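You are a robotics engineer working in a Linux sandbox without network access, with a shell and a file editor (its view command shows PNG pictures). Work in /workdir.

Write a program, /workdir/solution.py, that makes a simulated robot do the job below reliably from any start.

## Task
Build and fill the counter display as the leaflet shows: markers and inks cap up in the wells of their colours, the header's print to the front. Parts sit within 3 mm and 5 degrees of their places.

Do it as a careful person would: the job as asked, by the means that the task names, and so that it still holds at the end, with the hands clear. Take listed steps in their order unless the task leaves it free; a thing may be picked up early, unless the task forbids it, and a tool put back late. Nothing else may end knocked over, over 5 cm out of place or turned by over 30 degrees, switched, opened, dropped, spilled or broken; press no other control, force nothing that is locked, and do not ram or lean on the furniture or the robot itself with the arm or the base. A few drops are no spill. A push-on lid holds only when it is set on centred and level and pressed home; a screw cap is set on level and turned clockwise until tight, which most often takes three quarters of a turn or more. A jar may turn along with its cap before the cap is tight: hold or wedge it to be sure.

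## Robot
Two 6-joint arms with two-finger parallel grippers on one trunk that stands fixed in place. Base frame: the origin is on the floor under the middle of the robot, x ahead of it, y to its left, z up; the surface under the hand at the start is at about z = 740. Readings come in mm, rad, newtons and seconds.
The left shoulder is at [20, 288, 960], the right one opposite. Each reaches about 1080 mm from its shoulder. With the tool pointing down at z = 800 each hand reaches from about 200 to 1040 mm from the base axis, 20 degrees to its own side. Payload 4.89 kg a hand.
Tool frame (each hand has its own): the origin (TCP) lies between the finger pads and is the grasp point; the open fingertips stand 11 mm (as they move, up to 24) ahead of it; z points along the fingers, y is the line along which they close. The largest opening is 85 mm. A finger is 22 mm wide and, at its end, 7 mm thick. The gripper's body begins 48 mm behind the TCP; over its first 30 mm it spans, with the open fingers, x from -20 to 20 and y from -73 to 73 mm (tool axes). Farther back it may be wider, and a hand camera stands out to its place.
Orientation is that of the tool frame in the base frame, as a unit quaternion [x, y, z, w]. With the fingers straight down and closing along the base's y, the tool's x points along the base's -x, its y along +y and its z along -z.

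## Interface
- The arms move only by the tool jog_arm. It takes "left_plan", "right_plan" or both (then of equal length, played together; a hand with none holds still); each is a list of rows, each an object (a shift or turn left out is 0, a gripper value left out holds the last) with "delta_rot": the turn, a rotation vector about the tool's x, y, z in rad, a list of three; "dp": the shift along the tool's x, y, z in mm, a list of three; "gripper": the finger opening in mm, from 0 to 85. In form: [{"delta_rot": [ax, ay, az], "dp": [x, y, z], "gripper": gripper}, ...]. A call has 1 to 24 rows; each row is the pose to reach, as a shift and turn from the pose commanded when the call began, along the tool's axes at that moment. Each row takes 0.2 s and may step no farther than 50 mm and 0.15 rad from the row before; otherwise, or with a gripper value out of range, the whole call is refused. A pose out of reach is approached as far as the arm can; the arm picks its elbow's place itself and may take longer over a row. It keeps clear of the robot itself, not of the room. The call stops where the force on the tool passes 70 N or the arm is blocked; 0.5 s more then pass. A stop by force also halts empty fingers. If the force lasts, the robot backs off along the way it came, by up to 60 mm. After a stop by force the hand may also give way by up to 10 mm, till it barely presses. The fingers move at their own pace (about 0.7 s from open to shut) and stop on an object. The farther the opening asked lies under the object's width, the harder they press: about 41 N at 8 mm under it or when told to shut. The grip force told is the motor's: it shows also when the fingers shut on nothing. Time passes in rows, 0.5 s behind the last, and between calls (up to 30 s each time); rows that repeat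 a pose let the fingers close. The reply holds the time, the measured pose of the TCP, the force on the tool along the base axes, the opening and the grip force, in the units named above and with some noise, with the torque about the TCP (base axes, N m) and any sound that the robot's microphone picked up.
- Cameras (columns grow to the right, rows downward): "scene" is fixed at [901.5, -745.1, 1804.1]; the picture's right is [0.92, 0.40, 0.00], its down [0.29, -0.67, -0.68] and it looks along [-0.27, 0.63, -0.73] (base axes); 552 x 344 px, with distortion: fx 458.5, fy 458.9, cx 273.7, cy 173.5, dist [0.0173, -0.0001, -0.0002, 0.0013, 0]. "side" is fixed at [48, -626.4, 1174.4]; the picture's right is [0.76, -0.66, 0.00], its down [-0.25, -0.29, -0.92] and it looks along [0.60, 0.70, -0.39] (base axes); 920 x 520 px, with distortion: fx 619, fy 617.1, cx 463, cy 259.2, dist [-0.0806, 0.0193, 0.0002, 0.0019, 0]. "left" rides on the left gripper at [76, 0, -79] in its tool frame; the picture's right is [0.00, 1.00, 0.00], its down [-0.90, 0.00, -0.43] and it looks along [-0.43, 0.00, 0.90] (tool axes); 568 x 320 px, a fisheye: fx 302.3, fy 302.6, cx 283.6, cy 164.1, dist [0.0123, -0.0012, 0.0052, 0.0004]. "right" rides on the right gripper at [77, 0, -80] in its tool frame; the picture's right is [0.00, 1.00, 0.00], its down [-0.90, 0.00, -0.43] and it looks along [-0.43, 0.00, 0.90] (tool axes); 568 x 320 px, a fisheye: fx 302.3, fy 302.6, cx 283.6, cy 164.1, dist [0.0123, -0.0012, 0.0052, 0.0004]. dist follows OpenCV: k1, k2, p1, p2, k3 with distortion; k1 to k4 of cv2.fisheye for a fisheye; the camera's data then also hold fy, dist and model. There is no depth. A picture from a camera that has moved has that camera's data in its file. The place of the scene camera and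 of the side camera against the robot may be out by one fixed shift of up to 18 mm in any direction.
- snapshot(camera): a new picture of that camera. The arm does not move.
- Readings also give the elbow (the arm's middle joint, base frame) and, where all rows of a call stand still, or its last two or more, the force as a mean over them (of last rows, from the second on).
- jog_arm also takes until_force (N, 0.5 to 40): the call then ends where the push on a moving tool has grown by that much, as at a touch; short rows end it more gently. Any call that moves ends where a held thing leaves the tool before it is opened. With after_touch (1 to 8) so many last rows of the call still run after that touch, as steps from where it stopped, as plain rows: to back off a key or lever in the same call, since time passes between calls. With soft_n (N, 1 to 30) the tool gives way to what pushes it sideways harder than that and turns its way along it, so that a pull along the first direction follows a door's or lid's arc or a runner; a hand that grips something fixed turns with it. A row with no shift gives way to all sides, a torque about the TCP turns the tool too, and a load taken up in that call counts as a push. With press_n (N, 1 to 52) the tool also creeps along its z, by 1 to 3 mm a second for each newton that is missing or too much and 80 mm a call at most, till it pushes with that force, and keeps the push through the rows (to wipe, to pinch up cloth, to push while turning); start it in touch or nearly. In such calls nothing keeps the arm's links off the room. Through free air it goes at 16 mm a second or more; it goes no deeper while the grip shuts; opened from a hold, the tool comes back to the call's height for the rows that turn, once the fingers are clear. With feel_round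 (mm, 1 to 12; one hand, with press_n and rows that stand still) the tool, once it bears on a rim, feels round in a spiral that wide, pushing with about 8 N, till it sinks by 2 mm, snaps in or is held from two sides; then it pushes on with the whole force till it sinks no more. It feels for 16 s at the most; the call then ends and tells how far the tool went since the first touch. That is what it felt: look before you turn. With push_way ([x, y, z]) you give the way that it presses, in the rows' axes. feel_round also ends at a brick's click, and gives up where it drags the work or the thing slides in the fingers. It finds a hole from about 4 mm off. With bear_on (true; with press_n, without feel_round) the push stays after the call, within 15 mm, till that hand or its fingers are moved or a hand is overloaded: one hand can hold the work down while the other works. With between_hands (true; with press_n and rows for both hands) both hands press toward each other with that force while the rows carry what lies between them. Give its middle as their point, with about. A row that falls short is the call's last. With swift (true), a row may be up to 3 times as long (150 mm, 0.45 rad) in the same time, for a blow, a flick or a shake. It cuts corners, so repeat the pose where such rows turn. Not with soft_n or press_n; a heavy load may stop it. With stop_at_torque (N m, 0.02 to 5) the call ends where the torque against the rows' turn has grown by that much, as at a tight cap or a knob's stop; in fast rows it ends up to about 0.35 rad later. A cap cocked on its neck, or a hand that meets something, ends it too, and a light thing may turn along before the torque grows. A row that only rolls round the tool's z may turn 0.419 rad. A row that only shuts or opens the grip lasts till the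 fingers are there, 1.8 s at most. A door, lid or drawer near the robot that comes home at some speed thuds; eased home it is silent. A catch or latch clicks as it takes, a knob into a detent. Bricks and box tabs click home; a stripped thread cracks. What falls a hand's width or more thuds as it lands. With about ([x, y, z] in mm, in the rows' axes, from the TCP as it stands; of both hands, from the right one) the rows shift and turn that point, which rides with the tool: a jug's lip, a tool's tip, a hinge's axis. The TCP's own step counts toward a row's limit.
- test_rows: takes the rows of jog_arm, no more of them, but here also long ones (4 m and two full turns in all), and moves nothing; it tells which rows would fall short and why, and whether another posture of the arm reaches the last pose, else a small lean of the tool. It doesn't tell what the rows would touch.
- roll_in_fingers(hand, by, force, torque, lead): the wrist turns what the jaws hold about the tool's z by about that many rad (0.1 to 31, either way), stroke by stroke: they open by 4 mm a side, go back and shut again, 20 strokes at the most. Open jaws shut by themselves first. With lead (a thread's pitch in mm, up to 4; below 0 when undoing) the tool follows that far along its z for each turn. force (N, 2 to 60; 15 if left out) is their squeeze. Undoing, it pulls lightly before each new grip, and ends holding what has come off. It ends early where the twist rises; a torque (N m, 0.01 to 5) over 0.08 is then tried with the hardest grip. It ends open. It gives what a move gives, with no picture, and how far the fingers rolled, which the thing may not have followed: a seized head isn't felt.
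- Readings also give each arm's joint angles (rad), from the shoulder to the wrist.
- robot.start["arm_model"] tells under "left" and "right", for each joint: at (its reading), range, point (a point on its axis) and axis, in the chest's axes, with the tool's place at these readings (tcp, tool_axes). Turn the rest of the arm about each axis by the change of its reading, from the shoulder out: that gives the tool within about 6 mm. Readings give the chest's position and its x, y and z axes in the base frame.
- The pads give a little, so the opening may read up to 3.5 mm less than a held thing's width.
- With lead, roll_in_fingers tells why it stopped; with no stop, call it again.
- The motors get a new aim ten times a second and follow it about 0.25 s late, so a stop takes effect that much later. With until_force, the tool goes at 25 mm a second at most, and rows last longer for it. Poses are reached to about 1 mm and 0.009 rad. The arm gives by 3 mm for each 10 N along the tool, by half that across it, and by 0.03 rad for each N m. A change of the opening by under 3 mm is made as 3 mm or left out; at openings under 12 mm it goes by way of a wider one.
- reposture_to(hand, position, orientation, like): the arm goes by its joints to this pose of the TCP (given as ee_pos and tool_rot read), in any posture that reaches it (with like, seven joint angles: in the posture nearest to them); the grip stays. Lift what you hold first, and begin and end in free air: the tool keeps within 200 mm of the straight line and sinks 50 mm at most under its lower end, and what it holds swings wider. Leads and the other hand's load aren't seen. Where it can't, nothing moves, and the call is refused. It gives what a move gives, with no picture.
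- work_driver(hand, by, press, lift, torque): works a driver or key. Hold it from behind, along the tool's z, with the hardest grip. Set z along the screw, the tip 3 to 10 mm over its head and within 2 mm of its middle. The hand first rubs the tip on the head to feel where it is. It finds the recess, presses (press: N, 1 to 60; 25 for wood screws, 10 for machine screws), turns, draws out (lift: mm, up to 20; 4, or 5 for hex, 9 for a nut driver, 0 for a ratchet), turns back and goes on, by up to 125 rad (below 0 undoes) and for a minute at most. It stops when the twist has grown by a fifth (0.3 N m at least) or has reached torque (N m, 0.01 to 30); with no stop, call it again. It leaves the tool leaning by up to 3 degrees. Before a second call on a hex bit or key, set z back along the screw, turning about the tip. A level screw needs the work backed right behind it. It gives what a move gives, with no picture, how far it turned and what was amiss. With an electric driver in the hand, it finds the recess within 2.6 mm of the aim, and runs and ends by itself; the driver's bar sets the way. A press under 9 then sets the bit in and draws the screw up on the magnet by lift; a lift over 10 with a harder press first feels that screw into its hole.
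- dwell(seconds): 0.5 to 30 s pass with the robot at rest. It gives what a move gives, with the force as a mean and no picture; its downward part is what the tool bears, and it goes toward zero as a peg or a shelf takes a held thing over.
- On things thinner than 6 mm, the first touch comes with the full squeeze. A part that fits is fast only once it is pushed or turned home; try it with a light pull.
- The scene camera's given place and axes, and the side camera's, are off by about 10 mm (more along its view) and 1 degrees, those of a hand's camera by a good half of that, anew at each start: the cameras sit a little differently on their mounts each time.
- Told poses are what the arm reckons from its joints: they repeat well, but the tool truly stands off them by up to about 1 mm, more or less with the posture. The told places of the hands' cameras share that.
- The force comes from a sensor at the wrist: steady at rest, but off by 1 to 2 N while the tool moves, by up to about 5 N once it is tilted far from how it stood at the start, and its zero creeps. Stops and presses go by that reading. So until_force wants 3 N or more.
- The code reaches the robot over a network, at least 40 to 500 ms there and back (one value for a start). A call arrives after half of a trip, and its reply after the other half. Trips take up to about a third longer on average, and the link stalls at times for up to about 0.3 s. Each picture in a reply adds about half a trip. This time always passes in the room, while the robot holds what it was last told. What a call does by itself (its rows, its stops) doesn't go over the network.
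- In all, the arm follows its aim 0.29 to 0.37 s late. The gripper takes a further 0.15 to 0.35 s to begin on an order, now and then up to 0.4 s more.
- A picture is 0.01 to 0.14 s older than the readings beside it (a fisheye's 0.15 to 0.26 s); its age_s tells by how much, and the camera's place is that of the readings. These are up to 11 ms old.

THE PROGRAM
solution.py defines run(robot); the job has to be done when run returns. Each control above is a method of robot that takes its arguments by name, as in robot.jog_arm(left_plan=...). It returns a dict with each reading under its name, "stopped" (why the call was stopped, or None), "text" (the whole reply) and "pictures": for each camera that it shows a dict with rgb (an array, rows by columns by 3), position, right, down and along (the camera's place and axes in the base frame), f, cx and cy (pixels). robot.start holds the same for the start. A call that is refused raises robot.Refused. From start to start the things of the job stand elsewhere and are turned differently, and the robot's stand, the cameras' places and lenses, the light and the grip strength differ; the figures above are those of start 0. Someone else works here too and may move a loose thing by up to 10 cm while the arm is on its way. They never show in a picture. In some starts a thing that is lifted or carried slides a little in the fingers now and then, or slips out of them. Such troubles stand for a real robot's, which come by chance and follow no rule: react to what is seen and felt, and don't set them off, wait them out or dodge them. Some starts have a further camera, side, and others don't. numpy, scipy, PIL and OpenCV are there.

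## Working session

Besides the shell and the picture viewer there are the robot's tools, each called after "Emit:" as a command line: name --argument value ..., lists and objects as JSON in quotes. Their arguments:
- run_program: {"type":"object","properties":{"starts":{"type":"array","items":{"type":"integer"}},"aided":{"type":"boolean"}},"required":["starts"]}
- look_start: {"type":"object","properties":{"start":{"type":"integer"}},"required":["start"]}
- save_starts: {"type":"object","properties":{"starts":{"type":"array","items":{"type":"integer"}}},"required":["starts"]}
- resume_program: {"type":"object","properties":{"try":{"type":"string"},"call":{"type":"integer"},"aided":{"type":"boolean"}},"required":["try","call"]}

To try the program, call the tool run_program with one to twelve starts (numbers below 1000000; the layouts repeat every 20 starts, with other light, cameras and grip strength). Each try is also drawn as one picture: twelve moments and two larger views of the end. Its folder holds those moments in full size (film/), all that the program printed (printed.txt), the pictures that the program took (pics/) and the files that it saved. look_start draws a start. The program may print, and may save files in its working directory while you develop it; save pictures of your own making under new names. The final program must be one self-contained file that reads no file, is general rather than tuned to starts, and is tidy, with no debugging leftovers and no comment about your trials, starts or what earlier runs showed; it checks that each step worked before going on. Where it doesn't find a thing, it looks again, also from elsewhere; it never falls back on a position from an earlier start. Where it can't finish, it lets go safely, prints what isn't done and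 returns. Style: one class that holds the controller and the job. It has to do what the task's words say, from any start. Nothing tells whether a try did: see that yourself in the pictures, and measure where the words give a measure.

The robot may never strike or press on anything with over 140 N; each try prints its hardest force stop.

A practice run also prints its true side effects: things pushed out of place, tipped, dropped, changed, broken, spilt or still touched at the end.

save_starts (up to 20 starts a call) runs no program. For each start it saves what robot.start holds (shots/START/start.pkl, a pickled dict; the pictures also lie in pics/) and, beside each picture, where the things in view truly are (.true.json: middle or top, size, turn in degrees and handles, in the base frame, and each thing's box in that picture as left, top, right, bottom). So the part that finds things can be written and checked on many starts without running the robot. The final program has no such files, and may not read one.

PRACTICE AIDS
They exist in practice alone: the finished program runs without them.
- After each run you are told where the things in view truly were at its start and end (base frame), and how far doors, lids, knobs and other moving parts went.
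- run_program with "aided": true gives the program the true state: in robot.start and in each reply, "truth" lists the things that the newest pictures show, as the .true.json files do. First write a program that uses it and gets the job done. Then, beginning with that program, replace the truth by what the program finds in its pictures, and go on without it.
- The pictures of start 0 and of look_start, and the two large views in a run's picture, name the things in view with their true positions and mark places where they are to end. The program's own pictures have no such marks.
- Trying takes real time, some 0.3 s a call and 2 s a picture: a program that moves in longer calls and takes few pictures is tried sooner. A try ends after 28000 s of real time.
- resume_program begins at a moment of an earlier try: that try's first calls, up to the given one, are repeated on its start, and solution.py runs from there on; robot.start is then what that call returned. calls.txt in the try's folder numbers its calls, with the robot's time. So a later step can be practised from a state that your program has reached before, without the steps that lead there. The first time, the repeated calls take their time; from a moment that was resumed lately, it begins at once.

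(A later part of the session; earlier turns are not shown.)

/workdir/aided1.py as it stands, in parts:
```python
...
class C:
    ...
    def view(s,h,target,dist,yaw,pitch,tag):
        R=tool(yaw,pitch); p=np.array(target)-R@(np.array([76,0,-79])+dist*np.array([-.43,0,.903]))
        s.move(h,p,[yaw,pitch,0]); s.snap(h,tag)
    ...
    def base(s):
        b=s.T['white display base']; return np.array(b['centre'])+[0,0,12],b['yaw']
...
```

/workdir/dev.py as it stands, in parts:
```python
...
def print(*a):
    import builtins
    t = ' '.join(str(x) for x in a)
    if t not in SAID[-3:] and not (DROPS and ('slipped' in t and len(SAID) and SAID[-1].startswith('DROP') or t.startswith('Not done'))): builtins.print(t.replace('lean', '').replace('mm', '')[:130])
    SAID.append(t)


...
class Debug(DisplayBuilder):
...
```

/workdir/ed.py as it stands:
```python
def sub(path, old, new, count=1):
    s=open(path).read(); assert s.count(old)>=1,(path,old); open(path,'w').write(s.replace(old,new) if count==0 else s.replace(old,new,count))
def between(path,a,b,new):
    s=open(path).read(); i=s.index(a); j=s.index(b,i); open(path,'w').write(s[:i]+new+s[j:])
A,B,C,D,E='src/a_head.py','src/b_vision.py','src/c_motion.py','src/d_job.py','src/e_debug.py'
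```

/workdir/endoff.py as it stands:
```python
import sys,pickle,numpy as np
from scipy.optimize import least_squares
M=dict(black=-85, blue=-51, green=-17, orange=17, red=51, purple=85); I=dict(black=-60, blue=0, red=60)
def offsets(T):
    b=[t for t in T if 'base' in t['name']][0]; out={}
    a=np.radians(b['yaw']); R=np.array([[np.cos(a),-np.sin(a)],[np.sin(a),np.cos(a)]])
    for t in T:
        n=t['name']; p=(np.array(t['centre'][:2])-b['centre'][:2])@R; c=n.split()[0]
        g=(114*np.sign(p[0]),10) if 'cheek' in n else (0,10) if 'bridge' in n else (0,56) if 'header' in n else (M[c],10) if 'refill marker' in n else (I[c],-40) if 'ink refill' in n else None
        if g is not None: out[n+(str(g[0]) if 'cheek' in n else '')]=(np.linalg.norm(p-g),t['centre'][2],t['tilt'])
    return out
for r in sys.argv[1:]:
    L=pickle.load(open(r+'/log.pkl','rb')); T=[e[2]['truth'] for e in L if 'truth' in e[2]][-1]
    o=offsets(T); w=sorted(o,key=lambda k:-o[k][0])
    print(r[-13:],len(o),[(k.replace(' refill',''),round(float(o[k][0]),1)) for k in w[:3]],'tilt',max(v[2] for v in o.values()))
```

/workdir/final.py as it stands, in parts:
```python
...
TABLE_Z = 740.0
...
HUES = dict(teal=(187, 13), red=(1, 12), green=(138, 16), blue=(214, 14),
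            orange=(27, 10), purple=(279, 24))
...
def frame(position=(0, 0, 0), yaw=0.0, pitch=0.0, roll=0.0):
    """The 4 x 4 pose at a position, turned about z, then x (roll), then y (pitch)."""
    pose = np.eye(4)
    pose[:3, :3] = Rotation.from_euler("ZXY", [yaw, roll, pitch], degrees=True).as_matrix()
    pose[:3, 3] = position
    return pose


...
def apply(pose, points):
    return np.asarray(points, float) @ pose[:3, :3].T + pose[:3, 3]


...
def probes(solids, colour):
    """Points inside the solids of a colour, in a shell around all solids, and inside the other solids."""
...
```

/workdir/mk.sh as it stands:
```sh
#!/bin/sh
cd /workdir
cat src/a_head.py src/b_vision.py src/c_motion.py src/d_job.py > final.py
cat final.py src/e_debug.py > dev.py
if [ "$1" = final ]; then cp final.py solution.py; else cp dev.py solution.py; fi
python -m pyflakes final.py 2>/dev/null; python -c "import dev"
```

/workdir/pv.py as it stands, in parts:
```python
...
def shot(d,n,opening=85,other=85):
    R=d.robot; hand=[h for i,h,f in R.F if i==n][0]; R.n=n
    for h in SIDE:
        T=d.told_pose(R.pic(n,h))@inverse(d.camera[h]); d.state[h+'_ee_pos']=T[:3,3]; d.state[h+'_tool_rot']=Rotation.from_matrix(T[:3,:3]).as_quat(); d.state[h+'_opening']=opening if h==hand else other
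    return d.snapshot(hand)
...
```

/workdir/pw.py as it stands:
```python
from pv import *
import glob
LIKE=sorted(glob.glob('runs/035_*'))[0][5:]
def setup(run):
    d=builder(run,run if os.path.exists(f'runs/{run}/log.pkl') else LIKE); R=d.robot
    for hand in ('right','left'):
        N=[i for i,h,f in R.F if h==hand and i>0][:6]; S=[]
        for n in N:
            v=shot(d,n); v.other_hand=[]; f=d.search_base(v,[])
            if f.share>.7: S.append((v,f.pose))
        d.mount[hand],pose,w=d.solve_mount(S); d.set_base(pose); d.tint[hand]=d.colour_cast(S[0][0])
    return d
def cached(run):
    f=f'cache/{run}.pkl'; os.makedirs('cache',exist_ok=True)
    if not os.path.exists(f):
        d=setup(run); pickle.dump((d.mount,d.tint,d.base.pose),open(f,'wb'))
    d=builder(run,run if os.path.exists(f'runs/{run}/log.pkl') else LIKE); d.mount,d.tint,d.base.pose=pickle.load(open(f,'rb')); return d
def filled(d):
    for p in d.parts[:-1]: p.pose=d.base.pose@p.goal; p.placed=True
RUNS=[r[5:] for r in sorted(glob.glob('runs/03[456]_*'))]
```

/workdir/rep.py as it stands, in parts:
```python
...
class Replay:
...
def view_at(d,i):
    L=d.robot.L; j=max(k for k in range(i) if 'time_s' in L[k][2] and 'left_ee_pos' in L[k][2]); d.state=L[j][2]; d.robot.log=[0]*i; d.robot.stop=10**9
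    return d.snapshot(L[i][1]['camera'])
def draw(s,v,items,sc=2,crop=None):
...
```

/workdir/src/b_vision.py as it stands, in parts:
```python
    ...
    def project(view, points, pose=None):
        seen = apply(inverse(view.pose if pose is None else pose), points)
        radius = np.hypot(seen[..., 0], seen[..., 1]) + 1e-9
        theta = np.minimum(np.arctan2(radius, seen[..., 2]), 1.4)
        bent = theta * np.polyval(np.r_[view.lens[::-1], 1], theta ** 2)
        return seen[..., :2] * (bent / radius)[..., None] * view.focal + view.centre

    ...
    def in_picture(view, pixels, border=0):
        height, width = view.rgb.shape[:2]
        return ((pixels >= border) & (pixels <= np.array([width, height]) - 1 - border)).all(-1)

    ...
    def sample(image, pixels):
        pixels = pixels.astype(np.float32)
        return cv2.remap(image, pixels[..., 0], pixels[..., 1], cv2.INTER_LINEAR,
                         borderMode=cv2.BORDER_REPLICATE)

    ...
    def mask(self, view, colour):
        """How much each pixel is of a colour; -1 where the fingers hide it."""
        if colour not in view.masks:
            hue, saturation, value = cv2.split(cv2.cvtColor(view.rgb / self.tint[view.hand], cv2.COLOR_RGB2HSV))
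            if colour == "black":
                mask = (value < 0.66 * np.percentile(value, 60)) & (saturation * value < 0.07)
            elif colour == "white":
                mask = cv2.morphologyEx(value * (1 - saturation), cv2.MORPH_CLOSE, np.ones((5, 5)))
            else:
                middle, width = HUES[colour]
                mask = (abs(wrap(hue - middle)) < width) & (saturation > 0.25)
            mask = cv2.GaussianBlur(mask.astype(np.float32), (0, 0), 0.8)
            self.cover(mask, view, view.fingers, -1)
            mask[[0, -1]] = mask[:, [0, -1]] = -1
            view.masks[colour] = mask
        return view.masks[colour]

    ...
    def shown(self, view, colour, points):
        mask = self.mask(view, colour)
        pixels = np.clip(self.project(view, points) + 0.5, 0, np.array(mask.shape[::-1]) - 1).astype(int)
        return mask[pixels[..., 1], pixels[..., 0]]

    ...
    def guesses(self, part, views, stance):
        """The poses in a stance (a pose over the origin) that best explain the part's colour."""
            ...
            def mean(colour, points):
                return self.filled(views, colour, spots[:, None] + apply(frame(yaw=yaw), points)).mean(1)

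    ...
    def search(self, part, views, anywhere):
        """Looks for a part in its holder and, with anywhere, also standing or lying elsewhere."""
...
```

```bash
cd /workdir && cat > w4.py <<'E'
from pw import *
d=cached('038_start1112'); M=d.parts[6]; print(M.name,d.tint)
pose=d.base.pose@M.goal; ims=[]
for n,h,f in d.robot.F:
    if 340<n<372:
        v=shot(d,n,34,34); pts=apply(pose,M.probes[0]); px=d.project(v,pts); ok=d.in_picture(v,px); val=d.shown(v,'orange',pts)
        hsv=cv2.cvtColor(v.rgb/d.tint[h],cv2.COLOR_RGB2HSV); q=d.sample(hsv,px[ok&(val>=0)][None])[0]
        print(n,h,ok.sum(),(val>=0).sum(),val[val>=0].mean().round(2),np.percentile(q,(10,50,90),axis=0).T.ravel())
        ims.append(draw(d,v,[],1,(130,0,440,320)))
cv2.imwrite('m.png',np.hstack(ims[:5]))
E
python w4.py; grep -h "NONE" runs/03[458]_*/trace.txt | grep " False" | awk '{print $3,$4,$5,$6,$7,$8}' | head -20
```

```text
orange marker {'right': array([1.04, 1.02, 0.94], dtype=float32), 'left': array([1.04, 1.02, 0.94], dtype=float32)}
350 right 60 60 0.0 [138.69 171.39 188.28   0.21   0.51   0.6    0.26   0.45   0.78]
352 right 64 64 0.01 [102.83 171.06 187.64   0.18   0.5    0.6    0.29   0.62   0.71]
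358 right 11 11 0.35 [19.71 29.51 33.41  0.11  0.2   0.38  0.46  0.6   0.91]
confirm orange marker NONE 0.86 210
confirm orange marker NONE 0.85 208
confirm second cheek NONE 0.0 0
confirm second cheek NONE 0.0 0
measure_grip orange marker NONE 0.84 106
measure_grip orange marker NONE 0.82 104Traceback (most recent call last):
  File "/workdir/w4.py", line 7, in <module>
    hsv=cv2.cvtColor(v.rgb/d.tint[h],cv2.COLOR_RGB2HSV); q=d.sample(hsv,px[ok&(val>=0)][None])[0]
                                                           ~~~~~~~~^^^^^^^^^^^^^^^^^^^^^^^^^^^
  File "/workdir/dev.py", line 322, in sample
    return cv2.remap(image, pixels[..., 0], pixels[..., 1], cv2.INTER_LINEAR,
           ~~~~~~~~~^^^^^^^^^^^^^^^^^^^^^^^^^^^^^^^^^^^^^^^^^^^^^^^^^^^^^^^^^
                     borderMode=cv2.BORDER_REPLICATE)
                     ^^^^^^^^^^^^^^^^^^^^^^^^^^^^^^^^
cv2.error: OpenCV(4.12.0) /io/opencv/modules/imgproc/src/imgwarp.cpp:1703: error: (-215:Assertion failed) !_map1.empty() in function 'remap'
```

View /workdir/m.png

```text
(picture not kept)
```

```bash
cd /workdir && cat > w4.py <<'E'
from pw import *
ims=[]
for run in [r[5:] for r in sorted(glob.glob('runs/03[458]_*')) if 'orange marker NONE' in open(r+'/trace.txt').read()]:
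    c=cached(run); d=Debug(Replay(run)); d.mount,d.tint=c.mount,c.tint; d.base.pose=c.base.pose; M=d.parts[6]; print(run,d.tint['right'])
    import re
    for line in open(f'runs/{run}/trace.txt'):
        m=re.match(r'\[(\d+) \d+s\] +(\w+) orange marker NONE.*False',line)
        if not m: continue
        i=max(k for k in range(int(m[1])) if d.robot.L[k][0]=='snapshot'); v=view_at(d,i)
        t=[t for t in d.robot.L[i-1][2]['truth'] if 'orange refill marker' in t['name']][0]
        pose=frame(np.array(t['centre'])-(0,0,67.3)); pts=apply(pose,M.probes[0]); px=d.project(v,pts); val=d.shown(v,'orange',pts)
        hsv=cv2.cvtColor(v.rgb/d.tint['right'],cv2.COLOR_RGB2HSV); q=d.sample(hsv,px[val>=0][None])[0]
        print(i,m[2],(val>=0).sum(),val[val>=0].mean().round(2),np.percentile(q,(10,50,90),axis=0).T.ravel())
        ims.append(draw(d,v,[],1,(150,0,420,320)))
cv2.imwrite('m.png',np.hstack(ims[:5]))
E
python w4.py
```

```text
038_start1112 [1.04 1.02 0.94]
351 confirm 64 0.28 [ 28.42  39.46 186.98   0.27   0.56   0.61   0.63   0.89   0.96]
351 confirm 64 0.28 [ 28.42  39.46 186.98   0.27   0.56   0.61   0.63   0.89   0.96]
038_start1117 [1.02 1.01 0.97]
343 measure_grip 64 0.19 [ 34.09  39.51 126.22   0.04   0.32   0.5    0.96   0.98   0.99]
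343 measure_grip 64 0.19 [ 34.09  39.51 126.22   0.04   0.32   0.5    0.96   0.98   0.99]
038_start1143 [1.04 0.98 0.97]
```

View /workdir/m.png

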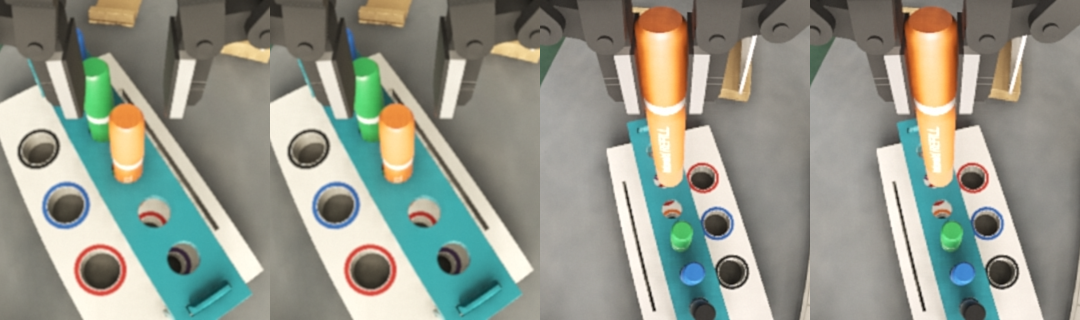

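```bash
cd /workdir && cat > w5.py <<'E'
from pw import *
import re
for run in [r[5:] for r in sorted(glob.glob('runs/03[458]_*'))][int(sys.argv[1])::2]:
    c=cached(run); d=Debug(Replay(run)); d.mount,d.tint=c.mount,c.tint; d.base.pose=c.base.pose; M=d.parts[6]
    m=re.search(r'\[(\d+) \d+s\] +search orange marker',open(f'runs/{run}/trace.txt').read())
    I=[k for k in range(int(m[1])) if d.robot.L[k][0]=='snapshot'][-2:]; out=[]
    t=[t for t in d.robot.L[I[-1]-1][2]['truth'] if 'orange refill marker' in t['name']]
    for w in ((27,10),(30,13)):
        dev.HUES['orange']=w; V=[view_at(d,i) for i in I]; M.pose=M.home=None; M.hidden=TABLE_Z+36
        G=d.guesses(M,V,frame((0,0,TABLE_Z+4))); ok=d.search(M,V,False)
        out.append((ok and round(float(np.linalg.norm(M.pose[:2,3]-t[0]['centre'][:2])),1), len(G), ok and int(np.argmin([np.linalg.norm((g-M.pose)[:2,3]) for g in G]))))
    print(run[-4:],out,flush=True)
E
(python w5.py 0 > o0.txt 2>&1 & python w5.py 1 > o1.txt 2>&1; wait); sort o0.txt o1.txt | tr -d ' ' | paste - - 
```

```text
1081[(1.3,11,1),(1.3,20,1)]	1082[(0.8,8,1),(0.8,20,3)]
1083[(0.6,11,1),(0.6,20,1)]	1084[(1.4,10,0),(1.4,19,0)]
1085[(3.2,9,0),(3.2,20,0)]	1086[(2.0,4,0),(2.0,14,0)]
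1087[(0.2,13,0),(0.2,20,2)]	1088[(1.3,5,1),(1.3,20,12)]
1089[(2.4,6,0),(2.4,20,0)]	1090[(2.0,12,0),(2.0,20,0)]
1091[(2.4,6,0),(2.4,20,4)]	1092[(2.1,3,0),(2.1,20,2)]
1093[(2.4,5,2),(2.4,20,12)]	1094[(0.9,10,0),(0.9,20,0)]
1095[(1.0,12,0),(1.0,20,4)]	1096[(1.1,5,0),(1.1,20,0)]
1097[(2.0,6,0),(2.0,20,2)]	1098[(0.3,7,0),(0.3,20,0)]
1099[(1.1,8,1),(1.1,20,0)]	1100[(1.3,11,5),(1.3,20,14)]
1101[(1.1,9,1),(1.1,20,2)]	1103[(1.4,11,1),(1.4,20,1)]
1109[(1.7,7,0),(1.7,20,0)]	1110[(0.8,12,3),(0.8,20,14)]
1111[(1.4,4,2),(1.4,20,4)]	1112[(1.4,9,0),(1.4,20,2)]
1113[(2.1,8,0),(2.4,20,11)]	1114[(1.7,8,1),(1.7,20,1)]
1115[(1.0,10,1),(1.0,20,9)]	1116[(1.4,11,0),(1.4,20,0)]
1117[(0.9,7,0),(0.9,20,2)]	1118[(0.8,10,0),(0.8,20,0)]
1119[(0.5,14,0),(0.5,20,0)]	1123[(2.3,14,0),(2.3,20,0)]
1143[(1.4,14,0),(1.4,20,0)]	2003[(2.1,13,2),(1.5,20,3)]
```

```bash
cd /workdir && cp src/b_vision.py /tmp/b_keep.py && python - <<'E'
from ed import *
sub(B,'''                middle, width = HUES[colour]
''','''                middle, width = HUES[colour]
                if colour == "orange":
                    # Overexposed, it turns yellowish.
                    middle = middle + 6 * (view.rgb[..., 0] > 0.9)
''')
E
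./mk.sh; sed -i 's/for w in ((27,10),(30,13))/for w in ((27,10),)/' w5.py; (python w5.py 0 > o0.txt 2>&1 & python w5.py 1 > o1.txt 2>&1; wait); sort o0.txt o1.txt | tr -d ' ' | paste - - - - - -; python w4.py
```

```text
1081[(1.3,11,1)]	1082[(0.8,8,1)]	1083[(0.6,11,1)]	1084[(1.3,10,0)]	1085[(3.2,9,0)]	1086[(2.0,4,0)]
1087[(0.2,13,0)]	1088[(1.3,5,1)]	1089[(2.4,5,0)]	1090[(2.0,12,0)]	1091[(2.4,6,0)]	1092[(2.1,3,0)]
1093[(2.4,5,2)]	1094[(0.9,10,0)]	1095[(1.0,12,0)]	1096[(1.1,5,0)]	1097[(2.0,6,0)]	1098[(0.3,7,0)]
1099[(1.1,8,0)]	1100[(1.3,11,5)]	1101[(1.1,9,1)]	1103[(1.4,11,1)]	1109[(1.7,7,0)]	1110[(0.8,12,3)]
1111[(1.4,4,2)]	1112[(1.4,9,0)]	1113[(2.4,8,3)]	1114[(1.7,8,1)]	1115[(1.0,11,1)]	1116[(1.4,11,0)]
1117[(0.9,7,0)]	1118[(0.8,10,0)]	1119[(0.5,14,0)]	1123[(2.3,14,0)]	1143[(1.4,15,0)]	2003[(2.0,13,2)]
038_start1112 [1.04 1.02 0.94]
351 confirm 64 0.49 [ 28.42  39.46 186.98   0.27   0.56   0.61   0.63   0.89   0.96]
351 confirm 64 0.49 [ 28.42  39.46 186.98   0.27   0.56   0.61   0.63   0.89   0.96]
038_start1117 [1.02 1.01 0.97]
343 measure_grip 64 0.62 [ 34.09  39.51 126.22   0.04   0.32   0.5    0.96   0.98   0.99]
343 measure_grip 64 0.62 [ 34.09  39.51 126.22   0.04   0.32   0.5    0.96   0.98   0.99]
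038_start1143 [1.04 0.98 0.97]
```

```bash
cd /workdir && cp -r src src_bak_039 && awk 'length>120' final.py
```

```text
(no output)
```

Emit:
run_program --starts '[1120,1121,1122,1124,1125,1126,1127,1128,1129,1139]' --aided true

```text
start 1120: the program ran to its end; ended at 939 s after 620 calls; force stops 0; side effects: none; picture: runs/039_start1120/film.png
truly, at the start (base frame, mm): white display base middle [553.0, 16.0, 752.0], turned -50.0 degrees; teal side cheek middle [620.0, 395.0, 783.0], turned -90.0 degrees; teal side cheek middle [620.0, 305.0, 783.0], turned -90.0 degrees; printed header board middle [668.0, 350.0, 844.0], turned -90.0 degrees; teal marker bridge middle [480.0, 355.0, 759.0], turned -90.0 degrees; black refill marker middle [662.0, -240.0, 811.0], turned -90.0 degrees; blue refill marker middle [607.0, -295.0, 811.0], turned -90.0 degrees; green refill marker middle [607.0, -185.0, 811.0], turned -90.0 degrees; orange refill marker middle [662.0, -295.0, 811.0], turned -90.0 degrees; red refill marker middle [662.0, -185.0, 811.0], turned -90.0 degrees; purple refill marker middle [607.0, -240.0, 811.0], turned -90.0 degrees; black ink refill middle [445.0, -344.0, 777.0], turned -97.0 degrees; blue ink refill middle [459.0, -224.0, 777.0], turned -97.0 degrees; red ink refill middle [452.0, -284.0, 777.0], turned -97.0 degrees; leaflet middle [863.0, 157.0, 873.0], turned -101.0 degrees; ink bottle tray middle [452.0, -284.0, 746.0], turned -97.0 degrees
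truly, at the end (base frame, mm): white display base middle [553.0, 16.0, 752.0], turned -50.0 degrees; teal side cheek middle [634.0, -64.0, 785.0], turned -140.0 degrees; teal side cheek middle [486.0, 109.0, 785.0], turned -139.0 degrees; printed header board middle [594.0, 52.0, 846.0], turned -50.0 degrees; teal marker bridge middle [560.0, 22.0, 815.0], turned 130.0 degrees; black refill marker middle [506.0, 87.0, 813.0], turned -94.0 degrees; blue refill marker middle [526.0, 61.0, 813.0], turned -80.0 degrees; green refill marker middle [549.0, 35.0, 813.0], turned -169.0 degrees; orange refill marker middle [571.0, 10.0, 813.0], turned -125.0 degrees; red refill marker middle [593.0, -17.0, 813.0], turned -139.0 degrees; purple refill marker middle [615.0, -43.0, 813.0], turned -125.0 degrees; black ink refill middle [484.0, 35.0, 779.0], turned -56.0 degrees; blue ink refill middle [522.0, -10.0, 779.0], turned -46.0 degrees; red ink refill middle [561.0, -56.0, 779.0], turned -57.0 degrees; ink bottle tray middle [452.0, -284.0, 746.0], turned -97.0 degrees
header tries 1 2.1/3.5 -0.6/-1.4
The display is built and filled.

start 1121: the program ran to its end; ended at 1063 s after 632 calls; force stops 0; side effects: none; picture: runs/039_start1121/film.png
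truly, at the start (base frame, mm): white display base middle [459.0, -69.0, 752.0], turned 91.0 degrees; teal side cheek middle [570.0, 295.0, 783.0], turned -90.0 degrees; teal side cheek middle [570.0, 205.0, 783.0], turned -90.0 degrees; printed header board middle [618.0, 250.0, 844.0], turned -90.0 degrees; teal marker bridge middle [430.0, 255.0, 759.0], turned -90.0 degrees; black refill marker middle [613.0, -340.0, 811.0], turned -90.0 degrees; blue refill marker middle [558.0, -395.0, 811.0], turned -90.0 degrees; green refill marker middle [558.0, -285.0, 811.0], turned -90.0 degrees; orange refill marker middle [613.0, -395.0, 811.0], turned -90.0 degrees; red refill marker middle [613.0, -285.0, 811.0], turned -90.0 degrees; purple refill marker middle [558.0, -340.0, 811.0], turned -90.0 degrees; black ink refill middle [466.0, -386.0, 777.0], turned -63.0 degrees; blue ink refill middle [412.0, -278.0, 777.0], turned -63.0 degrees; red ink refill middle [439.0, -332.0, 777.0], turned -63.0 degrees; leaflet middle [771.0, -175.0, 873.0], turned -82.0 degrees; ink bottle tray middle [439.0, -332.0, 746.0], turned -63.0 degrees
truly, at the end (base frame, mm): white display base middle [460.0, -69.0, 752.0], turned 91.0 degrees; teal side cheek middle [452.0, -183.0, 785.0], turned -179.0 degrees; teal side cheek middle [447.0, 45.0, 785.0], turned -179.0 degrees; printed header board middle [405.0, -70.0, 846.0], turned 91.0 degrees; teal marker bridge middle [450.0, -69.0, 815.0], turned -89.0 degrees; black refill marker middle [450.0, -154.0, 813.0], turned -29.0 degrees; blue refill marker middle [450.0, -121.0, 813.0], turned 31.0 degrees; green refill marker middle [450.0, -87.0, 813.0], turned 30.0 degrees; orange refill marker middle [448.0, -53.0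, 813.0], turned 2.0 degrees; red refill marker middle [448.0, -19.0, 813.0], turned -14.0 degrees; purple refill marker middle [447.0, 15.0, 813.0], turned -14.0 degrees; black ink refill middle [501.0, -128.0, 779.0], turned 138.0 degrees; blue ink refill middle [500.0, -68.0, 779.0], turned 118.0 degrees; red ink refill middle [499.0, -8.0, 779.0], turned 123.0 degrees; ink bottle tray middle [439.0, -332.0, 746.0], turned -63.0 degrees
green marker tries 1 slid3
header tries 1 1.9/4.0 -2.3/-3.0 -0.9/-1.0
The display is built and filled.

start 1122: the program ran to its end; ended at 957 s after 607 calls; force stops 0; side effects: none; picture: runs/039_start1122/film.png
truly, at the start (base frame, mm): white display base middle [525.0, -81.0, 752.0], turned 127.0 degrees; teal side cheek middle [620.0, 295.0, 783.0], turned -90.0 degrees; teal side cheek middle [620.0, 205.0, 783.0], turned -90.0 degrees; printed header board middle [668.0, 250.0, 844.0], turned -90.0 degrees; teal marker bridge middle [480.0, 255.0, 759.0], turned -90.0 degrees; black refill marker middle [662.0, -340.0, 811.0], turned -90.0 degrees; blue refill marker middle [607.0, -395.0, 811.0], turned -90.0 degrees; green refill marker middle [607.0, -285.0, 811.0], turned -90.0 degrees; orange refill marker middle [662.0, -395.0, 811.0], turned -90.0 degrees; red refill marker middle [662.0, -285.0, 811.0], turned -90.0 degrees; purple refill marker middle [607.0, -340.0, 811.0], turned -90.0 degrees; black ink refill middle [495.0, -457.0, 777.0], turned -87.0 degrees; blue ink refill middle [490.0, -337.0, 777.0], turned -87.0 degrees; red ink refill middle [492.0, -397.0, 777.0], turned -87.0 degrees; ink bottle tray middle [492.0, -397.0, 746.0], turned -87.0 degrees; leaflet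 middle [873.0, 15.0, 873.0], turned -94.0 degrees
truly, at the end (base frame, mm): white display base middle [526.0, -81.0, 752.0], turned 127.0 degrees; teal side cheek middle [587.0, -178.0, 785.0], turned -143.0 degrees; teal side cheek middle [449.0, 4.0, 785.0], turned -143.0 degrees; printed header board middle [482.0, -114.0, 846.0], turned 127.0 degrees; teal marker bridge middle [518.0, -87.0, 815.0], turned -53.0 degrees; black refill marker middle [569.0, -156.0, 813.0], turned -38.0 degrees; blue refill marker middle [548.0, -128.0, 813.0], turned -83.0 degrees; green refill marker middle [528.0, -101.0, 813.0], turned -173.0 degrees; orange refill marker middle [507.0, -74.0, 813.0], turned -112.0 degrees; red refill marker middle [486.0, -46.0, 813.0], turned -127.0 degrees; purple refill marker middle [466.0, -20.0, 813.0], turned -128.0 degrees; black ink refill middle [595.0, -104.0, 779.0], turned 175.0 degrees; blue ink refill middle [557.0, -57.0, 779.0], turned 135.0 degrees; red ink refill middle [521.0, -10.0, 779.0], turned 150.0 degrees; ink bottle tray middle [492.0, -397.0, 746.0], turned -87.0 degrees
header tries 1 2.0/4.0 -1.4/-2.4 -0.9/-1.0
The display is built and filled.

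start 1124: the program ran to its end; ended at 1065 s after 627 calls; force stops 0; side effects: none; picture: runs/039_start1124/film.png
truly, at the start (base frame, mm): white display base middle [429.0, -118.0, 752.0], turned 8.0 degrees; teal side cheek middle [470.0, 245.0, 783.0], turned -90.0 degrees; teal side cheek middle [470.0, 155.0, 783.0], turned -90.0 degrees; printed header board middle [518.0, 200.0, 844.0], turned -90.0 degrees; teal marker bridge middle [330.0, 205.0, 759.0], turned -90.0 degrees; black refill marker middle [513.0, -390.0, 811.0], turned -90.0 degrees; blue refill marker middle [458.0, -445.0, 811.0], turned -90.0 degrees; green refill marker middle [458.0, -335.0, 811.0], turned -90.0 degrees; orange refill marker middle [513.0, -445.0, 811.0], turned -90.0 degrees; red refill marker middle [513.0, -335.0, 811.0], turned -90.0 degrees; purple refill marker middle [458.0, -390.0, 811.0], turned -90.0 degrees; black ink refill middle [352.0, -450.0, 777.0], turned -97.0 degrees; blue ink refill middle [367.0, -331.0, 777.0], turned -97.0 degrees; red ink refill middle [359.0, -391.0, 777.0], turned -97.0 degrees; ink bottle tray middle [359.0, -391.0, 746.0], turned -97.0 degrees; leaflet middle [759.0, -150.0, 873.0], turned -96.0 degrees
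truly, at the end (base frame, mm): white display base middle [429.0, -118.0, 752.0], turned 8.0 degrees; teal side cheek middle [315.0, -124.0, 785.0], turned -82.0 degrees; teal side cheek middle [541.0, -93.0, 785.0], turned -82.0 degrees; printed header board middle [422.0, -64.0, 846.0], turned 8.0 degrees; teal marker bridge middle [428.0, -109.0, 815.0], turned 8.0 degrees; black refill marker middle [343.0, -120.0, 813.0], turned -22.0 degrees; blue refill marker middle [378.0, -116.0, 813.0], turned -23.0 degrees; green refill marker middle [410.0, -111.0, 813.0], turned -22.0 degrees; orange refill marker middle [444.0, -107.0, 813.0], turned -52.0 degrees; red refill marker middle [478.0, -102.0, 813.0], turned -67.0 degrees; purple refill marker middle [513.0, -97.0, 813.0], turned -52.0 degrees; black ink refill middle [376.0, -165.0, 779.0], turned 72.0 degrees; blue ink refill middle [434.0, -157.0, 779.0], turned 25.0 degrees; red ink refill middle [494.0, -149.0, 779.0], turned 56.0 degrees; ink bottle tray middle [359.0, -391.0, 746.0], turned -97.0 degrees
header tries 1 -2.0/-3.7 -0.5/-1.5
The display is built and filled.

start 1125: the program ran to its end; ended at 1001 s after 655 calls; force stops 0; side effects: none; picture: runs/039_start1125/film.png
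truly, at the start (base frame, mm): white display base middle [505.0, -39.0, 752.0], turned 17.0 degrees; teal side cheek middle [620.0, 295.0, 783.0], turned -90.0 degrees; teal side cheek middle [620.0, 205.0, 783.0], turned -90.0 degrees; printed header board middle [668.0, 250.0, 844.0], turned -90.0 degrees; teal marker bridge middle [480.0, 255.0, 759.0], turned -90.0 degrees; black refill marker middle [663.0, -340.0, 811.0], turned -90.0 degrees; blue refill marker middle [608.0, -395.0, 811.0], turned -90.0 degrees; green refill marker middle [608.0, -285.0, 811.0], turned -90.0 degrees; orange refill marker middle [663.0, -395.0, 811.0], turned -90.0 degrees; red refill marker middle [663.0, -285.0, 811.0], turned -90.0 degrees; purple refill marker middle [608.0, -340.0, 811.0], turned -90.0 degrees; black ink refill middle [535.0, -392.0, 777.0], turned -93.0 degrees; blue ink refill middle [541.0, -272.0, 777.0], turned -93.0 degrees; red ink refill middle [538.0, -332.0, 777.0], turned -93.0 degrees; ink bottle tray middle [538.0, -332.0, 746.0], turned -93.0 degrees; leaflet middle [909.0, -12.0, 873.0], turned -86.0 degrees
truly, at the end (base frame, mm): white display base middle [505.0, -39.0, 752.0], turned 17.0 degrees; teal side cheek middle [394.0, -63.0, 785.0], turned -73.0 degrees; teal side cheek middle [612.0, 3.0, 785.0], turned -73.0 degrees; printed header board middle [490.0, 13.0, 846.0], turned 17.0 degrees; teal marker bridge middle [503.0, -30.0, 815.0], turned 17.0 degrees; black refill marker middle [420.0, -54.0, 813.0], turned -12.0 degrees; blue refill marker middle [453.0, -45.0, 813.0], turned -14.0 degrees; green refill marker middle [487.0, -34.0, 813.0], turned -103.0 degrees; orange refill marker middle [518.0, -25.0, 813.0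], turned -43.0 degrees; red refill marker middle [551.0, -15.0, 813.0], turned -58.0 degrees; purple refill marker middle [583.0, -5.0, 813.0], turned -57.0 degrees; black ink refill middle [460.0, -95.0, 779.0], turned 10.0 degrees; blue ink refill middle [517.0, -78.0, 779.0], turned 25.0 degrees; red ink refill middle [575.0, -60.0, 779.0], turned 20.0 degrees; ink bottle tray middle [538.0, -332.0, 746.0], turned -93.0 degrees
first cheek tries 2
header tries 1 -2.2/-3.8 -0.9/-1.9
The display is built and filled.

start 1126: the program ran to its end; ended at 946 s after 669 calls; force stops 0; side effects: none; picture: runs/039_start1126/film.png
truly, at the start (base frame, mm): white display base middle [434.0, -28.0, 752.0], turned -6.0 degrees; teal side cheek middle [520.0, 345.0, 783.0], turned -90.0 degrees; teal side cheek middle [520.0, 255.0, 783.0], turned -90.0 degrees; printed header board middle [568.0, 300.0, 844.0], turned -90.0 degrees; teal marker bridge middle [380.0, 305.0, 759.0], turned -90.0 degrees; black refill marker middle [563.0, -290.0, 811.0], turned -90.0 degrees; blue refill marker middle [508.0, -345.0, 811.0], turned -90.0 degrees; green refill marker middle [508.0, -235.0, 811.0], turned -90.0 degrees; orange refill marker middle [563.0, -345.0, 811.0], turned -90.0 degrees; red refill marker middle [563.0, -235.0, 811.0], turned -90.0 degrees; purple refill marker middle [508.0, -290.0, 811.0], turned -90.0 degrees; black ink refill middle [329.0, -382.0, 777.0], turned -85.0 degrees; blue ink refill middle [319.0, -262.0, 777.0], turned -85.0 degrees; red ink refill middle [324.0, -322.0, 777.0], turned -85.0 degrees; leaflet middle [750.0, -101.0, 873.0], turned -84.0 degrees
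truly, at the end (base frame, mm): white display base middle [434.0, -28.0, 752.0], turned -6.0 degrees; teal side cheek middle [549.0, -32.0, 785.0], turned -96.0 degrees; teal side cheek middle [322.0, -5.0, 785.0], turned -96.0 degrees; printed header board middle [441.0, 26.0, 846.0], turned -6.0 degrees; teal marker bridge middle [436.0, -19.0, 815.0], turned 174.0 degrees; black refill marker middle [350.0, -10.0, 813.0], turned -7.0 degrees; blue refill marker middle [384.0, -13.0, 813.0], turned -36.0 degrees; green refill marker middle [418.0, -17.0, 813.0], turned -127.0 degrees; orange refill marker middle [452.0, -20.0, 813.0], turned -67.0 degrees; red refill marker middle [486.0, -24.0, 813.0], turned -81.0 degrees; purple refill marker middle [520.0, -29.0, 813.0], turned -81.0 degrees; black ink refill middle [370.0, -62.0, 779.0], turned 73.0 degrees; blue ink refill middle [430.0, -69.0, 779.0], turned 32.0 degrees; red ink refill middle [489.0, -76.0, 779.0], turned 53.0 degrees; ink bottle tray middle [324.0, -322.0, 746.0], turned -85.0 degrees
bridge tries 1 push2
header tries 1 -2.1/-3.6 -0.4/-1.5
The display is built and filled.

start 1127: the program ran to its end; ended at 848 s after 605 calls; force stops 0; side effects: none; picture: runs/039_start1127/film.png
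truly, at the start (base frame, mm): white display base middle [508.0, -111.0, 752.0], turned -162.0 degrees; teal side cheek middle [620.0, 295.0, 783.0], turned -90.0 degrees; teal side cheek middle [620.0, 205.0, 783.0], turned -90.0 degrees; printed header board middle [668.0, 250.0, 844.0], turned -90.0 degrees; teal marker bridge middle [480.0, 255.0, 759.0], turned -90.0 degrees; black refill marker middle [662.0, -340.0, 811.0], turned -90.0 degrees; blue refill marker middle [607.0, -395.0, 811.0], turned -90.0 degrees; green refill marker middle [607.0, -285.0, 811.0], turned -90.0 degrees; orange refill marker middle [662.0, -395.0, 811.0], turned -90.0 degrees; red refill marker middle [662.0, -285.0, 811.0], turned -90.0 degrees; purple refill marker middle [607.0, -340.0, 811.0], turned -90.0 degrees; black ink refill middle [449.0, -401.0, 777.0], turned -98.0 degrees; blue ink refill middle [465.0, -282.0, 777.0], turned -98.0 degrees; red ink refill middle [457.0, -341.0, 777.0], turned -98.0 degrees; ink bottle tray middle [457.0, -341.0, 746.0], turned -98.0 degrees; leaflet middle [819.0, -157.0, 873.0], turned -87.0 degrees
truly, at the end (base frame, mm): white display base middle [508.0, -111.0, 752.0], turned -162.0 degrees; teal side cheek middle [619.0, -85.0, 785.0], turned -72.0 degrees; teal side cheek middle [403.0, -157.0, 785.0], turned -72.0 degrees; printed header board middle [526.0, -165.0, 846.0], turned -162.0 degrees; teal marker bridge middle [511.0, -121.0, 815.0], turned 18.0 degrees; black refill marker middle [591.0, -94.0, 813.0], turned -28.0 degrees; blue refill marker middle [560.0, -104.0, 813.0], turned -28.0 degrees; green refill marker middle [527.0, -115.0, 813.0], turned -17.0 degrees; orange refill marker middle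 [495.0, -125.0, 813.0], turned -59.0 degrees; red refill marker middle [462.0, -137.0, 813.0], turned -72.0 degrees; purple refill marker middle [431.0, -147.0, 813.0], turned -71.0 degrees; black ink refill middle [553.0, -53.0, 779.0], turned -166.0 degrees; blue ink refill middle [495.0, -73.0, 779.0], turned -155.0 degrees; red ink refill middle [439.0, -91.0, 779.0], turned -160.0 degrees; ink bottle tray middle [457.0, -341.0, 746.0], turned -98.0 degrees
second cheek tries 1 slid7
bridge tries 1 slid6
header tries 1 0.4/0.9
The display is built and filled.

start 1128: the program ran to its end; ended at 890 s after 602 calls; force stops 0; side effects: none; picture: runs/039_start1128/film.png
truly, at the start (base frame, mm): white display base middle [516.0, 21.0, 752.0], turned 86.0 degrees; teal side cheek middle [620.0, 345.0, 783.0], turned -90.0 degrees; teal side cheek middle [620.0, 255.0, 783.0], turned -90.0 degrees; printed header board middle [668.0, 300.0, 844.0], turned -90.0 degrees; teal marker bridge middle [480.0, 305.0, 759.0], turned -90.0 degrees; black refill marker middle [663.0, -290.0, 811.0], turned -90.0 degrees; blue refill marker middle [608.0, -345.0, 811.0], turned -90.0 degrees; green refill marker middle [608.0, -235.0, 811.0], turned -90.0 degrees; orange refill marker middle [663.0, -345.0, 811.0], turned -90.0 degrees; red refill marker middle [663.0, -235.0, 811.0], turned -90.0 degrees; purple refill marker middle [608.0, -290.0, 811.0], turned -90.0 degrees; black ink refill middle [522.0, -316.0, 777.0], turned -94.0 degrees; blue ink refill middle [530.0, -196.0, 777.0], turned -94.0 degrees; red ink refill middle [526.0, -256.0, 777.0], turned -94.0 degrees; leaflet middle [891.0, -28.0, 873.0], turned -100.0 degrees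; ink bottle tray middle [526.0, -256.0, 746.0], turned -94.0 degrees
truly, at the end (base frame, mm): white display base middle [516.0, 22.0, 752.0], turned 86.0 degrees; teal side cheek middle [499.0, -91.0, 785.0], turned 176.0 degrees; teal side cheek middle [514.0, 136.0, 785.0], turned 176.0 degrees; printed header board middle [460.0, 25.0, 846.0], turned 86.0 degrees; teal marker bridge middle [506.0, 23.0, 815.0], turned 86.0 degrees; black refill marker middle [501.0, -62.0, 813.0], turned -18.0 degrees; blue refill marker middle [504.0, -29.0, 813.0], turned 33.0 degrees; green refill marker middle [506.0, 4.0, 813.0], turned -63.0 degrees; orange refill marker middle [508.0, 38.0, 813.0], turned -18.0 degrees; red refill marker middle [509.0, 72.0, 813.0], turned -19.0 degrees; purple refill marker middle [512.0, 106.0, 813.0], turned -18.0 degrees; black ink refill middle [553.0, -41.0, 779.0], turned 82.0 degrees; blue ink refill middle [557.0, 19.0, 779.0], turned 94.0 degrees; red ink refill middle [561.0, 79.0, 779.0], turned 78.0 degrees; ink bottle tray middle [526.0, -256.0, 746.0], turned -94.0 degrees
header tries 2 slid3 0.7/0.1
The display is built and filled.

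start 1129: the program ran to its end; ended at 1047 s after 650 calls; force stops 0; side effects: none; picture: runs/039_start1129/film.png
truly, at the start (base frame, mm): white display base middle [425.0, 29.0, 752.0], turned 75.0 degrees; teal side cheek middle [520.0, 395.0, 783.0], turned -90.0 degrees; teal side cheek middle [520.0, 305.0, 783.0], turned -90.0 degrees; printed header board middle [568.0, 350.0, 844.0], turned -90.0 degrees; teal marker bridge middle [380.0, 355.0, 759.0], turned -90.0 degrees; black refill marker middle [563.0, -240.0, 811.0], turned -90.0 degrees; blue refill marker middle [508.0, -295.0, 811.0], turned -90.0 degrees; green refill marker middle [508.0, -185.0, 811.0], turned -90.0 degrees; orange refill marker middle [563.0, -295.0, 811.0], turned -90.0 degrees; red refill marker middle [563.0, -185.0, 811.0], turned -90.0 degrees; purple refill marker middle [508.0, -240.0, 811.0], turned -90.0 degrees; black ink refill middle [407.0, -324.0, 777.0], turned -67.0 degrees; blue ink refill middle [361.0, -214.0, 777.0], turned -67.0 degrees; red ink refill middle [384.0, -269.0, 777.0], turned -67.0 degrees; leaflet middle [767.0, -38.0, 873.0], turned -92.0 degrees; ink bottle tray middle [384.0, -269.0, 746.0], turned -67.0 degrees
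truly, at the end (base frame, mm): white display base middle [425.0, 29.0, 752.0], turned 75.0 degrees; teal side cheek middle [445.0, 142.0, 785.0], turned 165.0 degrees; teal side cheek middle [385.0, -78.0, 785.0], turned 165.0 degrees; printed header board middle [369.0, 43.0, 846.0], turned 75.0 degrees; teal marker bridge middle [415.0, 31.0, 815.0], turned 75.0 degrees; black refill marker middle [392.0, -51.0, 813.0], turned -105.0 degrees; blue refill marker middle [401.0, -18.0, 813.0], turned 14.0 degrees; green refill marker middle [410.0, 15.0, 813.0], turned -75.0 degrees; orange refill marker middle [418.0, 48.0, 813.0], turned -25.0 degrees; red refill marker middle [427.0, 80.0, 813.0], turned -43.0 degrees; purple refill marker middle [437.0, 113.0, 813.0], turned -29.0 degrees; black ink refill middle [447.0, -39.0, 779.0], turned 122.0 degrees; blue ink refill middle [463.0, 19.0, 779.0], turned 87.0 degrees; red ink refill middle [478.0, 76.0, 779.0], turned 92.0 degrees; ink bottle tray middle [384.0, -269.0, 746.0], turned -67.0 degrees
blue ink: it has slid in the fingers
blue ink tries 2 slid14
header tries 1 slid7 slid5 0.8/1.7
The display is built and filled.

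start 1139: the program ran to its end; ended at 929 s after 643 calls; force stops 0; side effects: none; picture: runs/039_start1139/film.png
truly, at the start (base frame, mm): white display base middle [378.0, -47.0, 752.0], turned 52.0 degrees; teal side cheek middle [470.0, 295.0, 783.0], turned -90.0 degrees; teal side cheek middle [470.0, 205.0, 783.0], turned -90.0 degrees; printed header board middle [518.0, 250.0, 844.0], turned -90.0 degrees; teal marker bridge middle [330.0, 255.0, 759.0], turned -90.0 degrees; black refill marker middle [512.0, -340.0, 811.0], turned -90.0 degrees; blue refill marker middle [457.0, -395.0, 811.0], turned -90.0 degrees; green refill marker middle [457.0, -285.0, 811.0], turned -90.0 degrees; orange refill marker middle [512.0, -395.0, 811.0], turned -90.0 degrees; red refill marker middle [512.0, -285.0, 811.0], turned -90.0 degrees; purple refill marker middle [457.0, -340.0, 811.0], turned -90.0 degrees; black ink refill middle [337.0, -429.0, 777.0], turned -104.0 degrees; blue ink refill middle [366.0, -313.0, 777.0], turned -104.0 degrees; red ink refill middle [351.0, -371.0, 777.0], turned -104.0 degrees; leaflet middle [704.0, -114.0, 873.0], turned -75.0 degrees; ink bottle tray middle [351.0, -371.0, 746.0], turned -104.0 degrees
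truly, at the end (base frame, mm): white display base middle [378.0, -47.0, 752.0], turned 52.0 degrees; teal side cheek middle [301.0, -132.0, 785.0], turned 142.0 degrees; teal side cheek middle [441.0, 48.0, 785.0], turned -38.0 degrees; printed header board middle [334.0, -14.0, 846.0], turned 52.0 degrees; teal marker bridge middle [371.0, -42.0, 815.0], turned -128.0 degrees; black refill marker middle [318.0, -108.0, 813.0], turned -8.0 degrees; blue refill marker middle [339.0, -81.0, 813.0], turned -7.0 degrees; green refill marker middle [359.0, -55.0, 813.0], turned -97.0 degrees; orange refill marker middle [382.0, -28.0, 813.0], turned -38.0 degrees; red refill marker middle [401.0, -1.0, 813.0], turned -53.0 degrees; purple refill marker middle [422.0, 25.0, 813.0], turned -38.0 degrees; black ink refill middle [374.0, -120.0, 779.0], turned 119.0 degrees; blue ink refill middle [410.0, -73.0, 779.0], turned 59.0 degrees; red ink refill middle [446.0, -25.0, 779.0], turned 94.0 degrees; ink bottle tray middle [351.0, -371.0, 746.0], turned -104.0 degrees
header tries 1 -0.2/-1.0
The display is built and filled.
```

```bash
cd /workdir && python endoff.py runs/039_* | cut -c1-60; ./mk.sh final && md5sum solution.py && cmp solution.py final.py && wc -l solution.py && awk 'length>120' solution.py; grep -n "open(\|pickle\|truth\|imread\|imwrite" solution.py; diff <(cat src_bak_035/[a-d]*.py) solution.py; cat offs.py
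```

```text
039_start1120 13 [('blue marker', 1.9), ('printed header boa
039_start1121 13 [('orange marker', 1.9), ('purple marker', 
039_start1122 13 [('red marker', 1.4), ('red ink', 1.3), ('b
039_start1124 13 [('printed header board', 1.7), ('purple ma
039_start1125 13 [('printed header board', 2.1), ('teal side
039_start1126 13 [('teal side cheek114.0', 2.1), ('purple ma
039_start1127 13 [('black ink', 1.4), ('teal side cheek114.0
039_start1128 13 [('green marker', 2.1), ('orange marker', 1
039_start1129 13 [('printed header board', 2.0), ('red marke
039_start1139 13 [('black ink', 1.8), ('teal side cheek-114.
f501346874bab93ace23bcd133bfc3df  solution.py
1512 solution.py
87a88,92
> def lengthwise(pose):
>     """Poses along a pose's x. The long edges of a board fit nearly as well in any of them."""
>     return [pose @ frame((x, 0, 0)) for x in range(-42, 43, 7)]
> 
> 
491a497,499
>                 if colour == "orange":
>                     # Overexposed, it turns yellowish.
>                     middle = middle + 6 * (view.rgb[..., 0] > 0.9)
571c579,582
<         found = held = self.best_fit(part, views, starts, spread((4, 4, 0.6), (lean, lean, 5)))
---
>         sigma = spread((4, 4, 0.6), (lean, lean, 5))
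>         found = held = self.best_fit(part, views, starts, sigma)
>         if held and part.kind == "header":
>             found = held = self.best_fit(part, views, lengthwise(held.pose), sigma)
578c589,591
<         if found is None or found.share * np.sqrt(found.count) < 4.2:
---
>         if not found or found.share * np.sqrt(found.count) < 4.2:
>             return False
>         if part.kind == "header" and (found.share < 0.55 or found.count < 120):
996c1009,1011
<             other = self.best_fit(load.part, views, [raised(gripped, -slide) for slide in range(0, 44, 4)], sigma, axes)
---
>             others = [raised(gripped, -slide) for slide in range(0, 44, 4)]
>             others += lengthwise(starts[0]) if load.part.kind == "header" else []
>             other = self.best_fit(load.part, views, others, sigma, axes)
1024,1027c1039,1047
<         caught = part.kind != "header" and self.best_fit(part, views, [raised(goal, rise) for rise in (9, 18)],
<                                                          spread((4, 4, 2), (4, 4, 2)))
<         if caught and caught.share > seated.share and caught.pose[2, 3] > goal[2, 3] + 7:
<             return False
---
>         if part.kind == "header":
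>             # The hand over it sees only its edge, so the other hand's view has to bear the fit out alone.
>             side_views = [view for view in views if view.hand != views[0].hand]
>             if side_views and not self.best_fit(part, side_views, [seated.pose], spread((1, 1, 1), (0.3, 0.3, 0.3))):
>                 return False
>         else:
>             caught = self.best_fit(part, views, [raised(goal, rise) for rise in (9, 18)], spread((4, 4, 2), (4, 4, 2)))
>             if caught and caught.share > seated.share and caught.pose[2, 3] > goal[2, 3] + 7:
>                 return False
1452a1473,1475
>                 elif part.kind == "header":
>                     # From above, where it is taken, a shift along its length would not show.
>                     self.find(part)
"""offs.py < lines 'start bx by yaw c1x c1y c2x c2y hx hy brx bry 6 markers xy 3 inks xy'"""
import sys,numpy as np
G=[None,None,(0,56),(0,10)]+[(x,10) for x in (-85,-51,-17,17,51,85)]+[(x,-40) for x in (-60,0,60)]
N=['cheek','cheek','header','bridge']+['m']*6+['ink']*3
for l in sys.stdin:
    v=list(map(float,l.split())); b=np.array(v[1:3]); P=np.array(v[4:]).reshape(-1,2)-b
    def off(a):
        a=np.radians(a); p=P@np.array([[np.cos(a),-np.sin(a)],[np.sin(a),np.cos(a)]])
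        return p-np.array([g or (114*np.sign(q[0]),10) for g,q in zip(G,p)])
    a=min(np.linspace(v[3]-.5,v[3]+.5,21),key=lambda a:(off(a)[[0,1,3]]**2).sum()); o=off(a); d=np.linalg.norm(o,axis=1)
    print(int(v[0]),'header',o[2].round(1),'worst other',[(N[i],round(d[i],1)) for i in np.argsort(-d) if i!=2][:2])
```

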